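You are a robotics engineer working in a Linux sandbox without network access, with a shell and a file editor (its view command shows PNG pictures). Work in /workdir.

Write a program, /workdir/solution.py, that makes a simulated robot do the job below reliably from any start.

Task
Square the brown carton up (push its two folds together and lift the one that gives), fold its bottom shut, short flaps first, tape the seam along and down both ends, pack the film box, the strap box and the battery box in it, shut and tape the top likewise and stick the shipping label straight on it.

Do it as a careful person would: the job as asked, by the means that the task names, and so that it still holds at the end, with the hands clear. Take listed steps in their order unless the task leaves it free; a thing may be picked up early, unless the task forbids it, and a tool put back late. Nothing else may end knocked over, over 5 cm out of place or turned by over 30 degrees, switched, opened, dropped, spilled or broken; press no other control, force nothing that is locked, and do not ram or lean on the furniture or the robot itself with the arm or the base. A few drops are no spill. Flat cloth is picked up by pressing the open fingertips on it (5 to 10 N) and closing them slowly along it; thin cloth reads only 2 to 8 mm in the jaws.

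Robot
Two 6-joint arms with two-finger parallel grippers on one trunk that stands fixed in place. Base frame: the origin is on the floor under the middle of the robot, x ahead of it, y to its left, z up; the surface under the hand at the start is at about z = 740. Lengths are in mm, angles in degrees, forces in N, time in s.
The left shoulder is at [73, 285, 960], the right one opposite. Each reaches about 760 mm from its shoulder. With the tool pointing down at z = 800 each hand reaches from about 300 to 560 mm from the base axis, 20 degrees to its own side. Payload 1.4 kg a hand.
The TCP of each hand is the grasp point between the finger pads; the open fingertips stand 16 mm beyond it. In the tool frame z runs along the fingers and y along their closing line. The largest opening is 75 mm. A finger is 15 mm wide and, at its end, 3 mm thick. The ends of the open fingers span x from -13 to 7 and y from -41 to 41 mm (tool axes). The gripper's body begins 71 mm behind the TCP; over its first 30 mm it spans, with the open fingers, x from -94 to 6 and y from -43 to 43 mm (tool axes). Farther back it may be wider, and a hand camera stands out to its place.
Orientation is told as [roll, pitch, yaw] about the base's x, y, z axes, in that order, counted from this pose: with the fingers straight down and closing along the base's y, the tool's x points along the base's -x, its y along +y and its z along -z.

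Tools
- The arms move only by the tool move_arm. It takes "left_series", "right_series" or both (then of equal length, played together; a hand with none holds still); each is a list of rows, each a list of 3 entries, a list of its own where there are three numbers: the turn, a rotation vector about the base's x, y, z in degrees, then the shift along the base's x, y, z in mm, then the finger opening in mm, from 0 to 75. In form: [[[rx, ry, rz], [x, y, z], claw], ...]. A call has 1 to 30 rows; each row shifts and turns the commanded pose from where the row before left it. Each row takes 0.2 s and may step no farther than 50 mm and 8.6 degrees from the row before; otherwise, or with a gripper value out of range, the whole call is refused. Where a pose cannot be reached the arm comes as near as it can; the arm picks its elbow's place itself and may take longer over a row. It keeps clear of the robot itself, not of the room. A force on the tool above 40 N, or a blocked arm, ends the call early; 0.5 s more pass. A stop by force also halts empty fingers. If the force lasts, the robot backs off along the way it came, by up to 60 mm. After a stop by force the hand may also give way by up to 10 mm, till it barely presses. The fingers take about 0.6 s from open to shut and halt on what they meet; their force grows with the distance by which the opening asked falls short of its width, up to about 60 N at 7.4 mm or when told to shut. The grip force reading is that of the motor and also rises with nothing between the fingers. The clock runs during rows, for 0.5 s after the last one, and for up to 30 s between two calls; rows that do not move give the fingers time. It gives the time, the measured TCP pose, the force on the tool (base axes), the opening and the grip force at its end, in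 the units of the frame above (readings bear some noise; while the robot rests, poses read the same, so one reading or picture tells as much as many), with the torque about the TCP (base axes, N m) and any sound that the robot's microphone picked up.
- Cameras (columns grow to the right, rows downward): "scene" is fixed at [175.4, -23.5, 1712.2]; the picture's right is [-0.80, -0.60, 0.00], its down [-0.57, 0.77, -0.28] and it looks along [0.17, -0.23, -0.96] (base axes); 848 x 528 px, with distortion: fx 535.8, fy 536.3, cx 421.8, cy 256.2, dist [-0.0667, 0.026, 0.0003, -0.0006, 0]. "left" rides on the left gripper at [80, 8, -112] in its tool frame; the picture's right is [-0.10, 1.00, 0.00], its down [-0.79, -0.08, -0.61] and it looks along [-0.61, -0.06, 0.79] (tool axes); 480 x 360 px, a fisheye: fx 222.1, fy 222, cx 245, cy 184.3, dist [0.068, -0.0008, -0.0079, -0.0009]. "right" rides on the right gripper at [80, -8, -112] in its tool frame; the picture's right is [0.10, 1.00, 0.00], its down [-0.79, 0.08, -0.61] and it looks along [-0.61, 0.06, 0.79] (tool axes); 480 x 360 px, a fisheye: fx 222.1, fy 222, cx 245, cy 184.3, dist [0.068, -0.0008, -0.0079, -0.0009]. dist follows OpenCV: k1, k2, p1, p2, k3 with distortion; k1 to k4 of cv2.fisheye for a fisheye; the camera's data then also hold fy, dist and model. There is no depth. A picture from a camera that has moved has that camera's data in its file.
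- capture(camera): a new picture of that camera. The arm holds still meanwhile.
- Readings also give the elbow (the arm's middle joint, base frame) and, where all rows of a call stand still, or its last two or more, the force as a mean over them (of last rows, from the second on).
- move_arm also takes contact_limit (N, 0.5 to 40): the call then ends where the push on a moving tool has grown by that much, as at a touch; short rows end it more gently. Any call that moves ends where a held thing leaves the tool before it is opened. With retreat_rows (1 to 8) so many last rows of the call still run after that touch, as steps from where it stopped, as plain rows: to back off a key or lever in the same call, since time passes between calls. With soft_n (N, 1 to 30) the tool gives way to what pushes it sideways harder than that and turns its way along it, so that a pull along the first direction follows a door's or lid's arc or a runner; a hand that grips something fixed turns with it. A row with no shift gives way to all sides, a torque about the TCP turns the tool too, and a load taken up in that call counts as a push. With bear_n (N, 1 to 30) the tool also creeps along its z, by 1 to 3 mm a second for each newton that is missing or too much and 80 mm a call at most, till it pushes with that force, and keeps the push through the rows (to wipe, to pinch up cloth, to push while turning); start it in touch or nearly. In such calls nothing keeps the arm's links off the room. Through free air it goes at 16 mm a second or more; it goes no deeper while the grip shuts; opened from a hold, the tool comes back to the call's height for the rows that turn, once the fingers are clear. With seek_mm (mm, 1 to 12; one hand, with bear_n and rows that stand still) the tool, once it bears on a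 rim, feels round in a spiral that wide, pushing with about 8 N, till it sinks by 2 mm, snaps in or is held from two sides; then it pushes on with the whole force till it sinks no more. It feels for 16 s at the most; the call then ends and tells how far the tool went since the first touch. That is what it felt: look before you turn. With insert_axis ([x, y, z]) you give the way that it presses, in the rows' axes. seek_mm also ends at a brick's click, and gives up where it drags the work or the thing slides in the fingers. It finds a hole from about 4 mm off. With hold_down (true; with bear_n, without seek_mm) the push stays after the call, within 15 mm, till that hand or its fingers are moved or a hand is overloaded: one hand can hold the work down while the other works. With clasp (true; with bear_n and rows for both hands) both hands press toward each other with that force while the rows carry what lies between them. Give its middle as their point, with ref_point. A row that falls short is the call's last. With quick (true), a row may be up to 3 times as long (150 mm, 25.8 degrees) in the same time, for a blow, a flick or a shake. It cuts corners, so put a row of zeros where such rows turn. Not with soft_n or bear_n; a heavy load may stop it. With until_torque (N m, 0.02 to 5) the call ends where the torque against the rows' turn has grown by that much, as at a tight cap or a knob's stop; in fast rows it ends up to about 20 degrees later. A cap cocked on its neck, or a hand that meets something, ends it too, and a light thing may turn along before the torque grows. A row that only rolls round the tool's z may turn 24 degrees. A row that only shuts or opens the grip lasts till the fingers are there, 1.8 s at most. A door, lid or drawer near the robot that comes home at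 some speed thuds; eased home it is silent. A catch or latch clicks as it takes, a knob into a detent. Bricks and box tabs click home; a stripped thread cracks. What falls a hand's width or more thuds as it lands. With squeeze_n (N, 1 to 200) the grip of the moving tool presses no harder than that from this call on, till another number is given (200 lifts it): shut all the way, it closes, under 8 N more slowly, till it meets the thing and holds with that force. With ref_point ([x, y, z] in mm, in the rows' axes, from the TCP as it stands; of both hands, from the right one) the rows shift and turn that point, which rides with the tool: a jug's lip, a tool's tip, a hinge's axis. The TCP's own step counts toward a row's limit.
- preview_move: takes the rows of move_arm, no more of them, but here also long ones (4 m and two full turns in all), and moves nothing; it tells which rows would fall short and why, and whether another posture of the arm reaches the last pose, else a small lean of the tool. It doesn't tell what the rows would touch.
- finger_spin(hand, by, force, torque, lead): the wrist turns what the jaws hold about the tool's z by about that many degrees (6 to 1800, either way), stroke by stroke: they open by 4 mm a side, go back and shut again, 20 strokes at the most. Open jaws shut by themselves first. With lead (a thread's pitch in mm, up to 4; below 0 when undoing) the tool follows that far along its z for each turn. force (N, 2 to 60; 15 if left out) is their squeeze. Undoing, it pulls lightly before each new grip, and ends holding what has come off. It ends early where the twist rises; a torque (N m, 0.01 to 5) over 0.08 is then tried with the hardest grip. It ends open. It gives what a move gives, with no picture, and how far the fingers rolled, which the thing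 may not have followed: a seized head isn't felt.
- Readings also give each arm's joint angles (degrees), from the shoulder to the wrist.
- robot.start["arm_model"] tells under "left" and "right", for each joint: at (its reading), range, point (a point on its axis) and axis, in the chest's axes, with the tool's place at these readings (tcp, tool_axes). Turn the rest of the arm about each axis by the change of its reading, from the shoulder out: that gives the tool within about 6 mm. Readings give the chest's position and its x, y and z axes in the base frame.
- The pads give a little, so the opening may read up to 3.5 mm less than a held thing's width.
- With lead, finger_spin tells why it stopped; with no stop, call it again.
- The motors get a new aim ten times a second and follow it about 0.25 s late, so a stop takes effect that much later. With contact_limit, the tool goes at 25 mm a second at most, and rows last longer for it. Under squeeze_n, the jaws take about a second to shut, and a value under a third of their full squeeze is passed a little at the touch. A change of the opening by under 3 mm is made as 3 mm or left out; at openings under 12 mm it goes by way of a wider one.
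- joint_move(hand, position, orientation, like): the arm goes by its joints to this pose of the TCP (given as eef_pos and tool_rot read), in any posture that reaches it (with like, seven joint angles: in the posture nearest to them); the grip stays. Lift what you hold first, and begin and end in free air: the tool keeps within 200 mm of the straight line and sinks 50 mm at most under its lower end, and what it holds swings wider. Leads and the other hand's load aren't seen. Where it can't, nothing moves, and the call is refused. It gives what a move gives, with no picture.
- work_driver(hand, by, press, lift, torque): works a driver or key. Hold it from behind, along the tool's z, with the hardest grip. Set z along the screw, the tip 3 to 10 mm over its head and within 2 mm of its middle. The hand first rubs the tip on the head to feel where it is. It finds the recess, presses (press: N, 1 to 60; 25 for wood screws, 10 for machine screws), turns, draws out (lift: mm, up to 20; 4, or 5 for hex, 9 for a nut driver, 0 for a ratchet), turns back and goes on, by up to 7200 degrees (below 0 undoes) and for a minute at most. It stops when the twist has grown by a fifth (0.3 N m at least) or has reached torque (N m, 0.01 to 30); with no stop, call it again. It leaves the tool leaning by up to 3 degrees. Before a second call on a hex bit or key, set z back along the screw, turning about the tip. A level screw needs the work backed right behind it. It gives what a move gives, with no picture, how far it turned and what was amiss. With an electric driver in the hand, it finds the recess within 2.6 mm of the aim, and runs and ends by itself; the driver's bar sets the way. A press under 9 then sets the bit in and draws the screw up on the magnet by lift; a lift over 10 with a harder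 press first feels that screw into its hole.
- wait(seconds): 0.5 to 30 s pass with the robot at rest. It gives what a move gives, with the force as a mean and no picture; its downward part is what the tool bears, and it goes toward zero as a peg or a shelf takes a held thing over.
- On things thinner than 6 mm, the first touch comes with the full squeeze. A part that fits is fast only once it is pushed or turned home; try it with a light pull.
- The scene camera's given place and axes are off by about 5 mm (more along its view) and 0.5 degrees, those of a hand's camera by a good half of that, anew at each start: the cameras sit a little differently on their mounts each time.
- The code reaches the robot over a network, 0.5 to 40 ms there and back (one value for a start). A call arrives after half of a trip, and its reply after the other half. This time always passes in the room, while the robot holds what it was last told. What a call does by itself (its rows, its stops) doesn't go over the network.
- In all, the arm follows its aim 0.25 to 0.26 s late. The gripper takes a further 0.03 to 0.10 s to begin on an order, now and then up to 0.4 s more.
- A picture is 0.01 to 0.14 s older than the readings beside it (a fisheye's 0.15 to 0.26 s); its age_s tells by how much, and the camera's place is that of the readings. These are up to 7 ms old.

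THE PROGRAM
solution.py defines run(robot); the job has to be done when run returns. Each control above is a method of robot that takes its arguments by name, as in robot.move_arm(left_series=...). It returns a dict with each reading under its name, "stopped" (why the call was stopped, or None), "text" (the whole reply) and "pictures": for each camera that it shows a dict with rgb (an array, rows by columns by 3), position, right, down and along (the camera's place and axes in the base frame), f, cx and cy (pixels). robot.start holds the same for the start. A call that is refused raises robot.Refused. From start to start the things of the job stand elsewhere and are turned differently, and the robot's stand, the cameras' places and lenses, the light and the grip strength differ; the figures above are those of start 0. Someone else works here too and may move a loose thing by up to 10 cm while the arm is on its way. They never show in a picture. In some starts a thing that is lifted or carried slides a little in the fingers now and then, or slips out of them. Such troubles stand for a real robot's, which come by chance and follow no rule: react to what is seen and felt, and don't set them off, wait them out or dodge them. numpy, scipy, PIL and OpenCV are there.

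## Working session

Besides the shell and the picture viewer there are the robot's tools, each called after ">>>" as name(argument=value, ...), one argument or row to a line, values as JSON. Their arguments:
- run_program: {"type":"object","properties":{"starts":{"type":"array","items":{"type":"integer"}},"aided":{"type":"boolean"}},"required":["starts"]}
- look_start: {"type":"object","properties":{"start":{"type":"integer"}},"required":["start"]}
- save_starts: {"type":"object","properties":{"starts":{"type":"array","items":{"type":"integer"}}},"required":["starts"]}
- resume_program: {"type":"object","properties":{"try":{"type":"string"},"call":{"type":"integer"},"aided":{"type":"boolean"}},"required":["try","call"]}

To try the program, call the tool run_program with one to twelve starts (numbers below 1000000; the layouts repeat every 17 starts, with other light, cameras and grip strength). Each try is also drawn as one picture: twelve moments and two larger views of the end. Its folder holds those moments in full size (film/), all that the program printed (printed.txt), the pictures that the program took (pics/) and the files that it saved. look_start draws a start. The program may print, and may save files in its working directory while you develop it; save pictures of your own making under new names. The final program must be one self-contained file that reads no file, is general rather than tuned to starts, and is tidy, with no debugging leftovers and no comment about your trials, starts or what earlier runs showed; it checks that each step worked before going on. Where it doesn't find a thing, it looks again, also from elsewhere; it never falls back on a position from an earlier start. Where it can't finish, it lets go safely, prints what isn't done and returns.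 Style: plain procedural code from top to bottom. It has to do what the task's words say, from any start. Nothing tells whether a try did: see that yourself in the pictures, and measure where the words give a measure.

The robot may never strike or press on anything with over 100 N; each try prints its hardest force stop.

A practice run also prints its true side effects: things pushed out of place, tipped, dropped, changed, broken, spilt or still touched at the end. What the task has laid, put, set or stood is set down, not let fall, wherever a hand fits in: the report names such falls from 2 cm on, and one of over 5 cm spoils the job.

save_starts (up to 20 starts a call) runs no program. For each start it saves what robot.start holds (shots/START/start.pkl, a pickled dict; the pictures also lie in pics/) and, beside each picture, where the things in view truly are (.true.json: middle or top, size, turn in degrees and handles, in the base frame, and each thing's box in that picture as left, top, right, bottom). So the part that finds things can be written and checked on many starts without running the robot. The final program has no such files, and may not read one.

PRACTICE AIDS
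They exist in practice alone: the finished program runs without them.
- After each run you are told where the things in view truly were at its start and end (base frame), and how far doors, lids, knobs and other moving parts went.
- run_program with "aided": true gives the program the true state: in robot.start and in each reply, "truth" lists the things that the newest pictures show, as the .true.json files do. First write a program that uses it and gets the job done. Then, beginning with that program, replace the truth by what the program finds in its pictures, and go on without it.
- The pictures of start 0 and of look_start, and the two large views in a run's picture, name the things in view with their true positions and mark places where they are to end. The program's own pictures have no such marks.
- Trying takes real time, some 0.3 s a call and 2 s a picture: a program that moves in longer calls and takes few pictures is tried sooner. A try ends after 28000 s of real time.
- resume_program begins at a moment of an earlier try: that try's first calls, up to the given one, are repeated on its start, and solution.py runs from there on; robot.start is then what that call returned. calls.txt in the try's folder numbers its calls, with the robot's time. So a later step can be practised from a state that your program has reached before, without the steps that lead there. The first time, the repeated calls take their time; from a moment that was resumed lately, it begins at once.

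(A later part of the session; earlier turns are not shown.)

>>> resume_program(
  try="081_start24",
  call=484,
  aided=true,
)

```text
start 24: the program ran to its end; ended at 1058 s after 27 calls; force stops 0; side effects: none; picture: runs/082_start24/film.png
truly, at the start (base frame, mm): brown carton middle [391.0, -138.0, 742.0], turned -86.0 degrees; film box middle [529.0, 60.0, 759.0], turned 175.0 degrees; brown carton inside top [346.0, -141.0, 818.0], turned -86.0 degrees; strap box middle [367.0, 78.0, 760.0], turned 55.0 degrees; battery box middle [363.0, 308.0, 755.0], turned 100.0 degrees; shipping label middle [500.0, 229.0, 815.0], turned -72.0 degrees; brown carton front bottom flap middle [302.0, -144.0, 742.0], turned to 0.0 degrees (shut 90.0, open 0.0); brown carton left wall middle [388.0, -103.0, 748.0], turned to 2.0 degrees (shut 90.0, open 0.0); brown carton left bottom flap middle [304.0, -109.0, 748.0], turned to 0.0 degrees (shut 90.0, open 0.0); brown carton back wall middle [401.0, -288.0, 751.0], turned to 178.0 degrees (shut 90.0, open 0.0); brown carton back bottom flap middle [313.0, -294.0, 751.0], turned to 0.0 degrees (shut 90.0, open 0.0); brown carton left top flap middle [473.0, -97.0, 748.0], turned to 0.0 degrees (shut 90.0, open 0.0); brown carton front top flap middle [480.0, -132.0, 742.0], turned to 0.0 degrees (shut 90.0, open 0.0); brown carton back top flap middle [490.0, -281.0, 751.0], turned to 0.0 degrees (shut 90.0, open 0.0); red tape gun middle [414.0, -516.0, 769.0], turned 10.0 degrees; carton leaflet middle [739.0, -114.0, 873.0], turned -79.0 degrees
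truly, at the end (base frame, mm): brown carton middle [339.0, -186.0, 792.0], turned 98.0 degrees; film box middle [446.0, -178.0, 766.0], turned 98.0 degrees; shipping label middle [500.0, 229.0, 815.0], turned -72.0 degrees
truly, parts that move: brown carton front bottom flap turns from 90 (shut) to 0 (open) degrees: 0 at the start, 0 to 90.1 on the way, 90 at the end; brown carton left wall turns from 90 (shut) to 0 (open) degrees: 2 at the start, 2 to 88.8 on the way, 88.8 at the end; brown carton left bottom flap turns from 90 (shut) to 0 (open) degrees: 0 at the start, 0 to 90 on the way, 89.7 at the end; brown carton back wall turns from 90 (shut) to 0 (open) degrees: 178 at the start, 91.2 to 178 on the way, 91.2 at the end; brown carton back bottom flap turns from 90 (shut) to 0 (open) degrees: 0 at the start, 0 to 0 on the way, 0 at the end; brown carton left top flap turns from 90 (shut) to 0 (open) degrees: 0 at the start, 0 to 134.1 on the way, 87.7 at the end; brown carton front top flap turns from 90 (shut) to 0 (open) degrees: 0 at the start, -0.4 to 80.5 on the way, 47.7 at the end; brown carton back top flap turns from 90 (shut) to 0 (open) degrees: 0 at the start, -1.2 to 80.7 on the way, 47.9 at the end
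```

```bash
cd /workdir/w; sed -E 's/ (ba|fr|le|ri)(bofl|wa)=[-0-9]+//g' $(ls -d ../runs/* | tail -1)/log.txt | cut -c1-130 | grep -vE "^clasp|  clasp|carried|see (film|strap|batt).* scene"
```

```text
== step 20 call 484 t 1004.3
  see carton scene [420 -180 5] q0.83 standing  [342 -189 792] 95.0 90
  see tape gun right [409 -500 17] q0.70  true [407 -502 769] 16.0
 r tip[355 -532 750] err[-6 1 -3][0 0 -1] F[-2 0 4] w21.8
STOP row 1 (left hand): the arm was blocked (hand on something outside)
Trying to tape one end of the top: an arm was stopped on its way.
PARKLAG left [-9 10 -12]
END t 1058.0 calls 511
```

```bash
cd /workdir/w; wc -l core.py see.py job.py; cat core.py
```

```text
  310 core.py
  277 see.py
  879 job.py
 1466 total
from contextlib import suppress
from itertools import chain

import cv2
import numpy as np
from scipy.spatial.transform import Rotation


class State:
    """What the program knows about the robot and the job."""


class Trouble(Exception):
    """Something is not as it should be."""


def check(condition, trouble):
    if not condition:
        raise Trouble(trouble)


S = State()
HANDS = ('left', 'right')
SIDE = {'left': 1, 'right': -1}
TABLE = 740.0


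# ------------------------------------------------------------------ geometry
def vec(*a):
    return np.array(a, float)


def unit(v):
    return np.asarray(v, float) / np.linalg.norm(v)


def sin(a):
    return np.sin(np.radians(a))


def cos(a):
    return np.cos(np.radians(a))


def atan(y, x):
    return np.degrees(np.arctan2(y, x))


def turned(v):
    return Rotation.from_rotvec(np.radians(v)).as_matrix()


def turn_of(R):
    return np.degrees(Rotation.from_matrix(R).as_rotvec())


def Rx(a):
    return np.array([[1, 0, 0], [0, cos(a), -sin(a)], [0, sin(a), cos(a)]])


def Ry(a):
    return np.array([[cos(a), 0, sin(a)], [0, 1, 0], [-sin(a), 0, cos(a)]])


def Rz(a):
    return np.array([[cos(a), -sin(a), 0], [sin(a), cos(a), 0], [0, 0, 1]])


UP = vec(0, 0, 1)
DOWN = np.diag([-1.0, 1, -1])


def rpy(roll, pitch, yaw=0):
    return Rz(yaw) @ Ry(pitch) @ Rx(roll) @ DOWN


def frame(z, x=None, y=None):
    z = unit(z)
    x = np.cross(y, z) if x is None else np.asarray(x, float)
    x = unit(x - z * (x @ z))
    return np.array([x, np.cross(z, x), z]).T


# ------------------------------------------------------------------ the arms
Q_LOW = vec(-148, -88, 2, -88, 2, -118)
Q_HIGH = vec(173, 118, 175, 88, 178, 118)
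WRIST = vec(44, 0, 166.3)
UPPER, FORE, BEND = 264.0, np.hypot(245, 60), atan(60, 245)
FLANGE = np.array([[0, 0, 1.0], [0, 1, 0], [-1, 0, 0]])
STIFFNESS = vec(80, 80, 80, 10, 10, 10)
FRICTION = vec(0.36, 1.2, 1.05, 1.05, 1.05, 1.05)
FLEX = 0.35


def arm_model(h, errors=np.zeros(12)):
    """An arm's place, its tilt and its joints' zeros, given how these differ from the drawing."""
    return vec(60, 300 * SIDE[h], 960) + errors[:3], turned(errors[3:6]), errors[6:12]


DRAWING = {h: arm_model(h) for h in HANDS}


def links(h, q, arm=None):
    """Points on the six joints' axes, those axes, and the tool's pose."""
    base, tilt, zeros = arm or S.arm[h]
    s, q = -SIDE[h], q + zeros
    Z = tilt @ Rz(s * q[0])
    shoulder = base + Z @ vec(20, 0, 0)
    elbow = shoulder + Z @ Ry(q[1]) @ vec(0, 0, UPPER)
    knuckle = elbow + Z @ Ry(q[1] + q[2] - 90) @ vec(245, 0, 60)
    R4 = Z @ Ry(q[1] + q[2] - 90 + q[3])
    wrist = knuckle + 74 * R4[:, 0]
    R = R4 @ Rz(SIDE[h] * (q[4] - 90)) @ Rx(s * q[5]) @ FLANGE
    points = np.array([base, shoulder, elbow, knuckle, wrist, wrist])
    axes = np.array([s * Z[:, 2], Z[:, 1], Z[:, 1], Z[:, 1], SIDE[h] * R4[:, 2], s * R[:, 2]])
    return points, axes, wrist + R @ WRIST, R


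def fk(h, q, arm=None):
    return links(h, q, arm)[2:]


def ik(h, p, R):
    """Joint angles for a pose, and how many degrees they keep from their ends."""
    base, tilt, zeros = S.arm[h]
    s = -SIDE[h]
    W = (p - R @ WRIST - base) @ tilt
    a = atan(W[1], W[0])
    local = Rz(-a) @ tilt.T @ R
    d = local[:, 2]
    side = np.degrees(np.arcsin(np.clip(d[1], -1, 1)))
    dip = (atan(-d[2], d[0]) + 120) % 360 - 120
    u, v = np.hypot(W[0], W[1]) - 20 - 74 * cos(dip), W[2] + 74 * sin(dip)
    D = np.hypot(u, v)
    inner = np.degrees(np.arccos(np.clip((UPPER ** 2 + FORE ** 2 - D * D) / (2 * UPPER * FORE), -1, 1)))
    lift = np.degrees(np.arccos(np.clip((UPPER ** 2 + D * D - FORE ** 2) / (2 * UPPER * D), -1, 1)))
    q2, q3 = atan(u, v) - lift, 180 - inner + BEND
    M = (Ry(dip) @ Rz(side)).T @ local @ FLANGE.T
    q = vec(s * a, q2, q3, dip - (q2 + q3 - 90), 90 + SIDE[h] * side, s * atan(M[2, 1], M[1, 1])) - zeros
    return q, min((q - Q_LOW).min(), (Q_HIGH - q).min(), (UPPER + FORE - D) * 0.8)


def margin(h, way):
    return ik(h, way[0], way[1])[1]


def azimuth(h, p):
    return atan(p[1] - 300 * SIDE[h], p[0] - 60)


def eased(h, way, heading=None):
    """The waypoint, with the fingers leaning outward, or toward the heading, as far as its reach asks."""
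    axis = Rz(azimuth(h, way[0]) if heading is None else heading) @ vec(0, -1, 0)
    leaning = [(way[0], turned(axis * a) @ way[1], *way[2:]) for a in range(0, 60, 4)]
    return next((w for w in leaning if margin(h, w) > 4), max(leaning, key=lambda w: margin(h, w)))


def give(h, q, wrench):
    """How far the soft joints yield (degrees) while the tool exerts a wrench about its TCP."""
    points, axes, p, R = links(h, q)
    moments = np.cross((p - points) / 1000, wrench[:3]) + wrench[3:]
    return np.degrees((axes * moments).sum(1) / STIFFNESS)


def read_pose(h):
    return np.array(S.reply[h + '_eef_pos']), rpy(*S.reply[h + '_tool_rot'])


def pose(h):
    return fk(h, joints(h))


def joints(h):
    return np.array(S.reply[h + '_joint angles'])[[0, 1, 3, 4, 5, 6]]


def width(h):
    return S.reply[h + '_width']


def at(p, R, point=(0, 0, 0), push=(0, 0, 0), claw=None):
    """A waypoint: the tool's point (tool axes) is at p and pushes with that force."""
    arm, push = R @ vec(*point), vec(*push)
    return vec(*p) - arm + FLEX * push, R, np.r_[push, np.cross(arm / 1000, push)], claw


def tip(p, R, push=(0, 0, 0), claw=None, side=0):
    """A waypoint for the fingertips, or with side for one of them."""
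    return at(p, R, (0, side, 16), push, claw)


def start_arms(robot):
    S.robot, S.reply, S.arm = robot, robot.start, dict(DRAWING)
    S.sent, S.aim, S.drag, S.claw, S.load, S.last = {}, {}, {}, {}, {}, {}
    S.height, S.heard = 1010, []
    for h in HANDS:
        S.claw[h], S.load[h] = float(np.clip(width(h), 0, 75)), None
        take_reading(h)


def take_reading(h):
    S.sent[h], S.aim[h] = read_pose(h), (*pose(h), np.zeros(6), None)
    S.drag[h], S.last[h] = np.zeros(6), joints(h)


def command(h, q, wrench):
    """The pose to ask for, so that the arm comes to q against its load and its joints' friction."""
    if S.load[h] is not None:
        weight, centre = S.load[h]
        wrench = wrench + np.r_[weight * UP, np.cross(fk(h, q)[1] @ centre / 1000, weight * UP)]
    q = q + give(h, q, wrench)
    S.drag[h] = np.clip(S.drag[h] + (q - S.last[h]) * 5, -1, 1)
    S.last[h] = q
    q = q + S.drag[h] * FRICTION
    q[2] = max(q[2], BEND + 6)
    return fk(h, np.clip(q, Q_LOW + 0.5, Q_HIGH - 0.5), DRAWING[h])


def rows_needed(a, b, speed, turn):
    far = max(np.linalg.norm(b[0] - a[0]) / speed, np.linalg.norm(turn_of(b[1] @ a[1].T)) / turn)
    return max(1, int(np.ceil(far - 1e-6)))


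def between(a, b, t):
    return a[0] + (b[0] - a[0]) * t, turned(turn_of(b[1] @ a[1].T) * t) @ a[1]


def move(speed=30, turn=6, rest=0, swing=False, options={}, **ways):
    """Takes each hand through its waypoints, in straight lines or (swing) by its joints.
    Speed and turn are per row."""
    ways = {h: [w] if isinstance(w, tuple) else list(w) for h, w in ways.items()}
    rows = {h: [] for h in ways}
    sent, stride = dict(S.sent), 3 if options.get('quick') else 1
    for k in range(max(map(len, ways.values()))):
        goal = {h: w[min(k, len(w) - 1)] for h, w in ways.items()}
        ends = {h: (ik(h, *S.aim[h][:2])[0], ik(h, *goal[h][:2])[0]) for h in ways}
        n = max(rows_needed(S.aim[h], goal[h], speed, turn) for h in ways)
        if swing:
            n = max([n] + [int(abs(b - a).max() / turn) for a, b in ends.values()])
        for h in ways:
            S.claw[h] = S.claw[h] if goal[h][3] is None else float(goal[h][3])
            if margin(h, goal[h]) < -1: print('UNREACH', h, goal[h][0].round(), ends[h][1].round())  # DEV
        for t in np.arange(1, n + 1) / n:
            step = {}
            for h in ways:
                a, b = ends[h]
                q = a + (b - a) * t if swing else ik(h, *between(S.aim[h], goal[h], t))[0]
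                step[h] = command(h, q, S.aim[h][2] + (goal[h][2] - S.aim[h][2]) * t)
            parts = max(rows_needed(sent[h], step[h], 48 * stride, 8.3 * stride) for h in ways)
            for h in ways:
                rows[h] += [(*between(sent[h], step[h], (i + 1) / parts), S.claw[h]) for i in range(parts)]
            sent.update(step)
        S.aim.update(goal)
    for h in ways:
        rows[h] += rows[h][-1:] * rest
    play(rows, options)


def play(rows, options):
    for first in range(0, max(map(len, rows.values())), 30):
        series, sent = {}, dict(S.sent)
        for h in rows:
            series[h + '_series'] = []
            for p, R, claw in rows[h][first:first + 30]:
                series[h + '_series'].append([turn_of(R @ sent[h][1].T).tolist(), (p - sent[h][0]).tolist(), claw])
                sent[h] = (p, R)
        S.reply, S.sent = S.robot.move_arm(**series, **options), sent
        S.heard += [line for line in S.reply['text'].split('\n') if line.startswith('heard')]
        if S.reply['stopped'] or 'out of reach' in S.reply['text']:
            print('STOP', str(S.reply['stopped'] or [l for l in S.reply['text'].split('\n') if 'out of reach' in l]).replace('stopped in ', '').split('(the readings')[0].split('; the commanded')[0])  # DEV
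            for h in HANDS:
                take_reading(h)
            raise Trouble('an arm was stopped on its way')


def raised(h, way):
    return eased(h, (vec(*way[0][:2], max(way[0][2], S.height)), way[1], np.zeros(6), None))


def travel(speed=20, **ways):
    """Up, across above everything on the table, and down to the waypoint."""
    low = {h: raised(h, S.aim[h]) for h in ways if S.aim[h][0][2] < S.height - 5}
    high = {h: (*raised(h, w)[:3], w[3]) for h, w in ways.items()}
    if low:
        move(speed=35, **low)
    move(speed=45, turn=8, swing=True, **high)
    if any(w[0][2] < S.height for w in ways.values()):
        move(speed=speed, **ways)


def grip(rest=2, options={}, **claws):
    move(rest=rest, options=options, **{h: (*S.aim[h][:3], c) for h, c in claws.items()})


def shifted(h, d, claw=None):
    return S.aim[h][0] + d, S.aim[h][1], np.zeros(6), claw


def wait(seconds):
    S.reply = S.robot.wait(seconds=seconds)


def fingertips(h):
    p, R = pose(h)
    return p + 16 * R[:, 2]


def together(*steps):
    """Turns a row of steps for both hands into each hand's waypoints."""
    return {h: [step[h] for step in steps] for h in steps[0]}
```

```bash
cd /workdir/w; sed -n 1,420p job.py
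```

```text
from see import *  # DEV
from dbg import *  # DEV


# ------------------------------------------------------------------ looking round
GLANCES = {'left': [((330, -30, 910), (0, -40, -120)), ((390, 90, 980), (30, -10, -40)), ((430, 170, 900), (-30, -50, 0)),
                    ((420, 230, 920), (-50, 30, 30)), ((350, -240, 950), (-40, 30, 30))],
           'right': [((480, -360, 900), (-50, -40, 110)), ((320, -190, 930), (-10, 20, 110)), ((400, -450, 940), (-10, 0, 20)),
                     ((380, -290, 920), (50, 30, -70)), ((410, 20, 980), (20, -20, -60))]}
BOUNDS = {name: (-size[:2] / 2, size[:2] / 2, size[2]) for name, (colour, size) in BOXES.items()}
BOUNDS.update({'tape gun': ((-152, -60), (150, 62), 56), 'label': ((-57, -60), (85, 60), 75), 'carton': ((-79, -114), (79, 114), 181)})
HAND = np.array([(-3, 39, 8, 6), (-3, -39, 8, 6), (-15, 39, -25, 10), (-15, -39, -25, 10), (80, 0, -112, 20), (40, 0, -122, 8),
                 (-44, 0, -130, 40), (-44, 0, -166, 45)] + [(x, y, -88, 18) for x in (-78, -44, -10) for y in (-27, 27)], float)


def outward(h, heading, radius, z, lean):
    return eased(h, at(vec(60, 300 * SIDE[h], z) + Rz(heading) @ vec(radius, 0, 0), rpy(0, -lean, heading)))


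def parking(h, eye):
    """The heading and radius at which an arm hides least of the work from the scene camera."""
    work = np.vstack([block(range(300, 601, 50), range(-650, 301, 50), (760,)), block(range(300, 551, 25), range(-425, -49, 25), (745, 950))])
    rays = (work - eye) / np.linalg.norm(work - eye, axis=1, keepdims=True)

    def hidden(way):
        P = np.vstack([links(h, ik(h, *way[:2])[0])[0][1:5], way[0]])
        balls = np.vstack([np.linspace(a, b, 6) for a, b in zip(P, P[1:])]) - eye
        return np.sum(np.linalg.norm(np.cross(rays[:, None], balls), axis=2).min(1) < 85)

    return min(((heading * SIDE[h], radius) for heading in (100, 80, 120, 60, 40, 20, 0, -20, -40) for radius in (260, 190)),
               key=lambda p: hidden(outward(h, *p, 1070, 25)))


def park(*hands):
    ways = {h: outward(h, *S.parking[h], 1070, 25) for h in hands or HANDS}
    ways = {h: way for h, way in ways.items() if np.linalg.norm(S.aim[h][0] - way[0]) > 1}
    if ways:
        travel(**ways)
        for h in ways: np.linalg.norm(lag(h)) > 12 and print('PARKLAG', h, I(lag(h)))  # DEV


def glance(h):
    move(rest=2, **{h: S.aim[h]})
    return take(h)


def views(*spots):
    """The scene camera's picture, then one from a hand over each of the spots."""
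    park()
    yield take('scene')
    for h, spot in spots:
        travel(**{h: outward(h, azimuth(h, spot), 230, 1070, 18)})
        pic = glance(h)
        park(h)
        yield pic


def spot(pic, name, near, reach, turn):
    """Locates a loose thing. The label is hidden from the search for the box that has its colour."""
    if name == 'strap box' and 'label' in S.things:
        outline = cv2.convexHull(project(pic, frame_of(S.things['label'], 815)(block((-65, 65), (-45, 45), (0,)))).astype(np.int32))
        pic = dict(pic, tones=cv2.fillConvexPoly(pic['tones'].copy(), outline, (9, 9, 9)))
    return locate(pic, SHAPES[name], near, reach, turn)


def find(*names):
    """Looks for loose things all over the table."""
    best = dict.fromkeys(names, 0.35)
    spots = [('left', (480, 100)), ('right', (460, -560)), ('right', (480, -100)), ('left', (480, 400))]
    for pic in views(*(spots[1:2] + spots if names == ('tape gun',) else spots)):
        for name in names:
            if best[name] < 0.64:
                place, quality = spot(pic, name, vec(480, -150, 0), 550, 90 if name in BOXES else 180)
                versus(name, place, quality, pic)  # DEV
                if quality > best[name]:
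                    best[name], S.things[name] = quality, place
        if min(best.values()) >= 0.64:
            return
    for name in names:
        check(best[name] > 0.35, 'the %s is nowhere to be seen' % name)


def still_there(h, name):
    """Looks at a thing from the hand that is about to take it, and notes where it is now."""
    pic = glance(h)
    place, quality = spot(pic, name, S.things[name], 120, 36)
    versus(name, place, quality, pic)  # DEV
    if quality < 0.35:
        find(name)
        return False
    shift, S.things[name] = abs(place - S.things[name]), place
    return (shift < (15, 15, 10)).all()


def bare(pic):
    """The part of the carton's outline in which the picture shows bare table."""
    z, radius = extent(S.shape)
    view = plan_view(pic, vec(*S.carton[:2], z), radius * 1.5 + 70, 2)
    return coloured(view['tones'], 'table')[paint(view, S.shape, S.carton) > 0].mean()


def see_carton(shapes):
    """Finds the carton again, and tells the key of the shape that suits it best.
    If another shape suits nearly as well in another place, a second view decides."""
    fits, pics = [(0.45, None, None)], views(('right', S.carton), ('left', S.carton))
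    scene = next(pics)
    for pic in chain([scene], pics):
        for reach, turn in ((40, 12), (220, 48)):
            if fits[0][0] < 0.74:
                fits += [(*locate(pic, shape, S.carton, reach, turn)[::-1], key) for key, shape in shapes.items()]
                fits.sort(key=lambda f: -f[0])
        if fits[0][2] is not None: versus('carton', fits[0][1], fits[0][0], pic, fits[0][2], shapes)  # DEV
        if fits[0][0] > 0.7:
            break
    quality, place, key = fits[0]
    check(key is not None, 'the carton is not to be seen as it should be')
    rivals = [f for f in fits if f[2] is not None and f[0] > quality - 0.08]
    if any(f[2] != key and np.hypot(*(f[1] - place)[:2]) > 15 for f in rivals):
        pic = next(pics, scene)
        print('   rivals', [(f[2], round(f[0], 2), round(fit(pic, shapes[f[2]], f[1], ())[1], 2)) for f in rivals])  # DEV
        quality, place, key = max(rivals, key=lambda f: f[0] + fit(pic, shapes[f[2]], f[1], ())[1])
    S.carton, S.shape = place, shapes[key]
    S.bare = bare(scene)
    return key


def see_standing():
    see_carton({'standing': standing_carton(S.hinge, **S.flaps)})


def approach(**ways):
    """Brings hands close to the carton, and makes sure that it is still in its place."""
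    travel(**ways)
    more = bare(take('scene')) - S.bare
    if more > 0.015: print('   bare', round(S.bare, 3), round(more, 3))  # DEV
    check(more < 0.04, 'the carton has moved')


def holds(h, low, high):
    return low < width(h) < high


def lag(h):
    """How far the fingertips are from where they are meant to be."""
    return fingertips(h) - S.aim[h][0] - 16 * S.aim[h][1][:, 2]


def survey():
    """Calibrates arms and cameras on the flat carton and the table's edges."""
    S.parking = {h: parking(h, np.array(S.robot.start['pictures']['scene']['position'])) for h in HANDS}
    S.errors = {name: np.zeros(len(spread)) for name, spread in SPREAD.items()}
    see_carton({0: FLAT_CARTON})
    pics, before = [take('scene')], S.carton
    S.height = 940
    for h, ways in GLANCES.items():
        for p, angles in ways:
            travel(**{h: at(p, rpy(*angles), claw=0)})
            pics.append(glance(h))
        park(h)
    S.height = 1010
    see_carton({0: FLAT_CARTON})
    check(abs(S.carton - before).max() < 3, 'the carton has moved')
    marks, disagreement = calibrate(pics, np.r_[before, table_edges(pics[0])])
    print('calibration', marks, disagreement)  # DEV
    S.carton, S.edge = marks[:3], marks[3]
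    for h in HANDS:
        S.aim[h] = (*pose(h), np.zeros(6), None)
    check(disagreement < 1, 'the cameras do not agree')


def find_things():
    find('label', 'tape gun', *BOXES)
    S.gun_home = S.things['tape gun']


# ------------------------------------------------------------------ keeping clear
def room(points, radii=0, but=()):
    """The least distance of these balls from the things on the table."""
    least = 200
    for name, place in S.things.items():
        if name not in but:
            low, high, height = BOUNDS[name]
            local = (points - vec(*place[:2], TABLE)) @ Rz(place[2])
            beyond = local - np.clip(local, (*low, 0), (*high, height))
            least = min(least, (np.linalg.norm(beyond, axis=1) - radii).min())
    return least


def leeway(h, way, but=()):
    """How freely a hand takes up a waypoint: mm from things, or the like from the ends of its joints."""
    q, degrees = ik(h, *way[:2])
    points = np.vstack([way[0] + HAND[:, :3] @ way[1].T, links(h, q)[0][3]])
    return min(room(points, np.r_[HAND[:, 3], 48], but), 2 * degrees + 6)


# ------------------------------------------------------------------ squaring the carton up
def backstop(place, push=0, down=0, up=0):
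    """The shut left fingers on the table, as a stop for the fold that stays down."""
    Z = Rz(place[2])
    way = tip(frame_of(place, TABLE)(-15, 120 + up / 5, 1 + up), Z @ rpy(-26, -15), Z @ vec(0, -push, -down), 0)
    return eased('left', way, place[2])


def lifter(place, angle, push=0, out=0, up=0):
    """The shut right fingers against the fold that gives, when the side walls are at that angle."""
    Z, dip, lead = Rz(place[2]), angle * 0.6, np.interp(angle, (2, 10, 60, 75), (-2, 6, 6, 1))
    p = frame_of(place, TABLE)(-15, -109 - 150 * cos(angle) - out, 150 * sin(angle) + lead + up)
    R = Z @ rpy(np.interp(angle, (30, 75), (7, -5)), -15 - angle / 10)
    return eased('right', tip(p, R, Z @ vec(0, cos(dip), -sin(dip)) * push, 0), place[2])


def astride(place, angle, roll, up, across=0, claw=50):
    """The open right fingers astride the upper right fold."""
    R = Rz(place[2]) @ rpy(roll, -15)
    drop = claw * R[2, 1]
    y = -110 - 150 * cos(angle) + min(drop * cos(angle) / sin(angle), 10) + across
    p = frame_of(place, TABLE)(-15, y, 8 + 150 * sin(angle) - drop + up)
    return eased('right', tip(p, R, claw=claw, side=-claw / 2), place[2])


def squaring_place():
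    outline = np.vstack([block((-126, 126), np.linspace(-260, 110, 12), (0,)), block(np.linspace(-126, 126, 9), (-260, 110), (0,))])

    def merit(place):
        W = frame_of(place, TABLE)
        ways = [('left', backstop(place)), ('right', lifter(place, 2, out=20)), ('right', by_flap(W(-51, 0, 156), place[2], 35))]
        return min([room(W(outline)) - 25] + [leeway(h, way) for h, way in ways] + [12]) - abs(place[1] + 150) / 40 - abs(place[2]) / 8

    x = np.clip(S.edge + 270, 420, 445)
    return max((vec(x, y, yaw) for y in range(-100, -330, -10) for yaw in range(-20, 21, 5)), key=merit)


def slide_flat_carton(goal):
    a, b = [frame_of(place, 750)(0, -75, 0) for place in (S.carton, goal)]
    turn = goal[2] - S.carton[2]
    start = eased('right', tip(a, rpy(0, -8, azimuth('right', a) - turn / 2), claw=75))[1]
    drag = unit(b - a + 1e-3) * 4
    approach(right=eased('right', tip(a + 50 * UP, start, claw=75)))
    move(speed=12, rest=2, right=[tip(a, start), tip(a, start, -9 * UP)])
    move(speed=15, turn=3, rest=2, right=[tip(a, start, drag - 9 * UP), tip(b, Rz(turn) @ start, drag - 9 * UP)])
    show('right')  # DEV
    move(speed=15, right=tip(b + 50 * UP, Rz(turn) @ start))
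    S.carton = goal


def raise_fold(place):
    """Pushes the two folds together and lifts the one that gives. If the whole carton tilts instead, pushes harder."""
    approach(left=backstop(place, up=55), right=lifter(place, 2, out=22, up=55))
    move(speed=12, rest=2, left=backstop(place), right=lifter(place, 2, out=20))
    show()  # DEV
    for hardest in (26, 30, 33):
        for angle, push in ((2, 5), (2, hardest), (10, hardest), (20, 16), (30, 12), (45, 8), (55, 7)):
            with suppress(Trouble):
                move(speed=6, turn=3, rest=1, left=backstop(place, 0.7 * push, 3 + push / 5), right=lifter(place, angle, push))
            if angle in (10, 55): show()  # DEV
        if (fingertips('right') - S.aim['right'][0]) @ Rz(place[2])[:, 1] > -15:
            move(speed=6, turn=3, rest=3, left=backstop(place, 3, 4), right=lifter(place, 75, 5))
            move(speed=12, right=[lifter(place, 55), lifter(place, 35), lifter(place, 25, out=30, up=10)])
            return
        move(speed=8, rest=1, right=[lifter(place, 25, 8), lifter(place, 2, 5)])
    raise Trouble('the fold does not give')


def fold_over(place):
    """Folds the tube far over the other way and holds it there, so that it springs back to square."""
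    W, Z = frame_of(place, TABLE), Rz(place[2])
    move(speed=20, right=[shifted('right', 70 * UP), astride(place, 25, 35, 75, -22, 72)])
    move(speed=12, rest=1, right=astride(place, 25, 35, 0, -22, 72))
    stages = (30, 35, 3, 0), (45, 35, 8, 10), (60, 32, 12, 15), (75, 30, 12, 15), (90, 30, 3, 15), (102, 28, -10, 10)
    move(speed=10, rest=1, right=[astride(place, *stage) for stage in stages])
    move(speed=15, left=[eased('left', tip(W(-30, 200, 110), Z @ rpy(-40, -15))), eased('left', tip(W(-80, 330, 170), Z @ rpy(-20, -15)))])
    move(speed=8, rest=1, right=[astride(place, *stage) for stage in ((115, 25, -12, 5), (130, 20, -12), (135, 15, -20))])
    wait(25)
    show('right'); shot('135')  # DEV
    stages = (130, 15, 5), (115, 15, 10, -5), (100, 15, 15, -10), (80, 25, 25, -25), (70, 25, 70, -45)
    move(speed=10, right=[astride(place, *stage) for stage in stages])


def square_up():
    shapes = {0: FLAT_CARTON, **{angle: lying_carton(angle) for angle in (20, 35, 50, 70, 80, 85, 90, 95, 100)}}
    goal, S.angle = squaring_place(), see_carton(shapes)
    print('squaring place', goal)  # DEV
    for _ in range(3):
        if S.angle == 0 and (abs(S.carton - goal) > (15, 12, 6)).any():
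            slide_flat_carton(goal)
            S.angle = see_carton(shapes)
    if S.angle == 0:
        raise_fold(S.carton)
    elif S.angle < 80:
        approach(left=backstop(S.carton, up=55), right=astride(S.carton, 25, 35, 75, -22, 72))
        move(speed=12, rest=1, left=[backstop(S.carton), backstop(S.carton, 3, 4)])
    if S.angle < 80:
        fold_over(S.carton)
        S.angle = see_carton(shapes)
    check(S.angle >= 80, 'it does not stay open')


def by_flap(hinge, yaw, slope, bend=None, claw=None):
    """The right hand on the long flap that has this hinge; at slope 90 it comes from above."""
    Q = Rz(yaw) @ Ry(slope)
    return at(hinge - Rz(yaw) @ Ry(slope if bend is None else bend) @ vec(54, 0, 0), frame(Q @ Rz(20)[:, 0], y=Q @ UP), claw=claw)


def stand_up():
    """Lifts the tube by its near upper flap and stands it on its far end."""
    S.hinge, S.flaps = 917, dict(far=0, near=0, short=0)
    shapes = {'lying': lying_carton(S.angle), 'standing': standing_carton(S.hinge)}
    if see_carton(shapes) == 'standing':
        return
    find(*BOXES)
    S.work = goal = work_place()
    yaw = S.carton[2]
    print('work place', goal)  # DEV
    hinge = frame_of(S.carton, TABLE)(-51, -75 * cos(S.angle), 6 + 150 * sin(S.angle))
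    way = by_flap(hinge, yaw, 35, 0, 75)
    approach(right=at(way[0] - 60 * way[1][:, 2] + 20 * UP, way[1], claw=75))
    move(speed=15, rest=1, right=way)
    for claw, bend, up in ((40, 5, 0), (24, 15, 4), (14, 25, 6), (0, 35, 8)):
        move(rest=1, right=by_flap(hinge + up * UP, yaw, 35, bend, claw))
    grip(right=0)
    show('right')  # DEV
    check(holds('right', 1, 7), 'the flap is not in the fingers')

    def tilted(angle, up):
        return eased('right', by_flap(vec(goal[0] - 79, goal[1], TABLE + up) + Ry(angle) @ vec(-177, 0, 156), 0, 80), 0)

    S.height = 1070
    move(speed=15, turn=4, rest=2, right=[by_flap(hinge + 70 * UP, yaw, 55), tilted(68, 25)])
    S.carton = goal
    move(speed=10, rest=2, right=[tilted(69, -4), tilted(78, -4), tilted(88, -4)])
    show('right'); shot('stand')  # DEV
    grip(right=40)
    move(right=eased('right', shifted('right', -60 * S.aim['right'][1][:, 2])))
    check(see_carton(shapes) == 'standing', 'it has fallen back')


# ------------------------------------------------------------------ folding the flaps
def at_short_flap(h, place, inward, up, lean, claw=75, down=0):
    """The inner of the open fingers at a short flap, the outer one outside its wall."""
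    p = frame_of(place, S.hinge - 4)(-10, SIDE[h] * (110 - inward), up)
    ways = [eased(h, tip(p, rpy(-SIDE[h] * (lean + more), -20, place[2]), -down * UP, claw, -SIDE[h] * (claw / 2 + 2)), place[2])
            for more in (0, 5, 10, 15)]
    return next((way for way in ways if margin(h, way) > 4), ways[-1])


def fold_short_flaps():
    """Folds both in at once, and squeezes them against their walls so that they stay level."""
    def both(*stages):
        return together(*[{h: at_short_flap(h, S.carton, *stage) for h in HANDS} for stage in stages])

    see_standing()
    approach(**{h: at_short_flap(h, S.carton, -30, 100, 25) for h in HANDS})
    move(speed=15, **both((-25, 55, 25)))
    move(speed=12, **both((20, 48, 25), (38, 22, 20), (38, 0, 15), (35, -35, 12)))
    move(speed=8, rest=2, options=dict(squeeze_n=16), **both((32, -38, 10, 50, 2), (18, -36, 8, 14, 2)))
    wait(8)
    show(); shot('short')  # DEV
    packed = not any(name in S.things for name in BOXES)
    squeezed = all(holds(h, 10, 44 if packed else 21) and abs(lag(h)[2]) < 10 for h in HANDS)
    move(speed=15, options=dict(squeeze_n=200), **both((35, -30, 12, 60), (38, 10, 15), (20, 50, 20), (-10, 110, 25)))
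    S.flaps['short'] = 90
    check(squeezed, 'they do not go down far enough')


def at_long_flap(place, side, angle, out=0, down=0, claw=None):
    """The left hand at the left corner of the far (side 1) or near long flap, folded in by that angle."""
    Q = Rz(place[2]) @ Ry(-side * angle)
    R = Q @ frame((0, -cos(24), -sin(24)), x=(0, sin(24), -cos(24)))
    return at(frame_of(place, S.hinge)(side * 77, 0, 0) + Q @ vec(0, 98, 60) - out * R[:, 2], R, push=-down * UP, claw=claw)


def fold_long_flap(flap, side):
    """Takes a long flap by its corner and rolls it down. It springs back by less than half the way."""
    see_standing()
    approach(left=at_long_flap(S.carton, side, S.flaps[flap], 60, claw=60))
    move(speed=15, rest=1, left=at_long_flap(S.carton, side, S.flaps[flap]))
    grip(3, left=0)
    check(holds('left', 1, 7), 'it is not in the fingers')
    for angle in (35, 55, 68, 80):
        if angle > S.flaps[flap] and np.linalg.norm(lag('left')) < 14:
            move(speed=15, turn=5, left=at_long_flap(S.carton, side, angle, down=2 + angle / 25))
            S.flaps[flap] = 0.57 * angle
    show('left'); shot('down')  # DEV
    folded = np.linalg.norm(lag('left')) < 14
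    if folded:
        wait(6)
    move(speed=15, turn=5, left=at_long_flap(S.carton, side, S.flaps[flap] + 4, down=1))
    grip(2, left=25)
    move(speed=20, left=at_long_flap(S.carton, side, S.flaps[flap] + 4, 60))
    check(folded, 'it jams')


# ------------------------------------------------------------------ taping
GUN_LEAN = 15


def gun_point(along, left):
    """A point of the gun, in the axes of the hand that holds it."""
    return vec((along + 60) * cos(GUN_LEAN), -(left + 17), (along + 60) * sin(GUN_LEAN))


def at_handle(place, up=0, claw=None):
    u = Rz(place[2])[:, 0]
    return at(frame_of(place, 769 + up)(-60, -17, 0), frame(u * sin(GUN_LEAN) - UP * cos(GUN_LEAN), x=u), claw=claw)


def over_gun(place, claw=None):
    p, R = at_handle(place, 120)[:2]
    inward = Rz(azimuth('right', p)) @ vec(-10, 0, 0)
    ways = [at(p + k * inward, R, claw=claw) for k in range(5)]
    return next((way for way in ways if margin('right', way) > 4), ways[-1])


def swivelled(place):
    """The gun's place once the closing jaws have turned it about its handle as far as the wrist needs."""
    handle = frame_of(place)(-60, -17, 0)
    places = [vec(*(handle - Rz(yaw) @ vec(-60, -17, 0))[:2], yaw) for yaw in place[2] + np.arange(30)]
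    return next((p for p in places if min(margin('right', at_handle(p, up)) for up in (0, 70)) > 1.5), places[-1])
```

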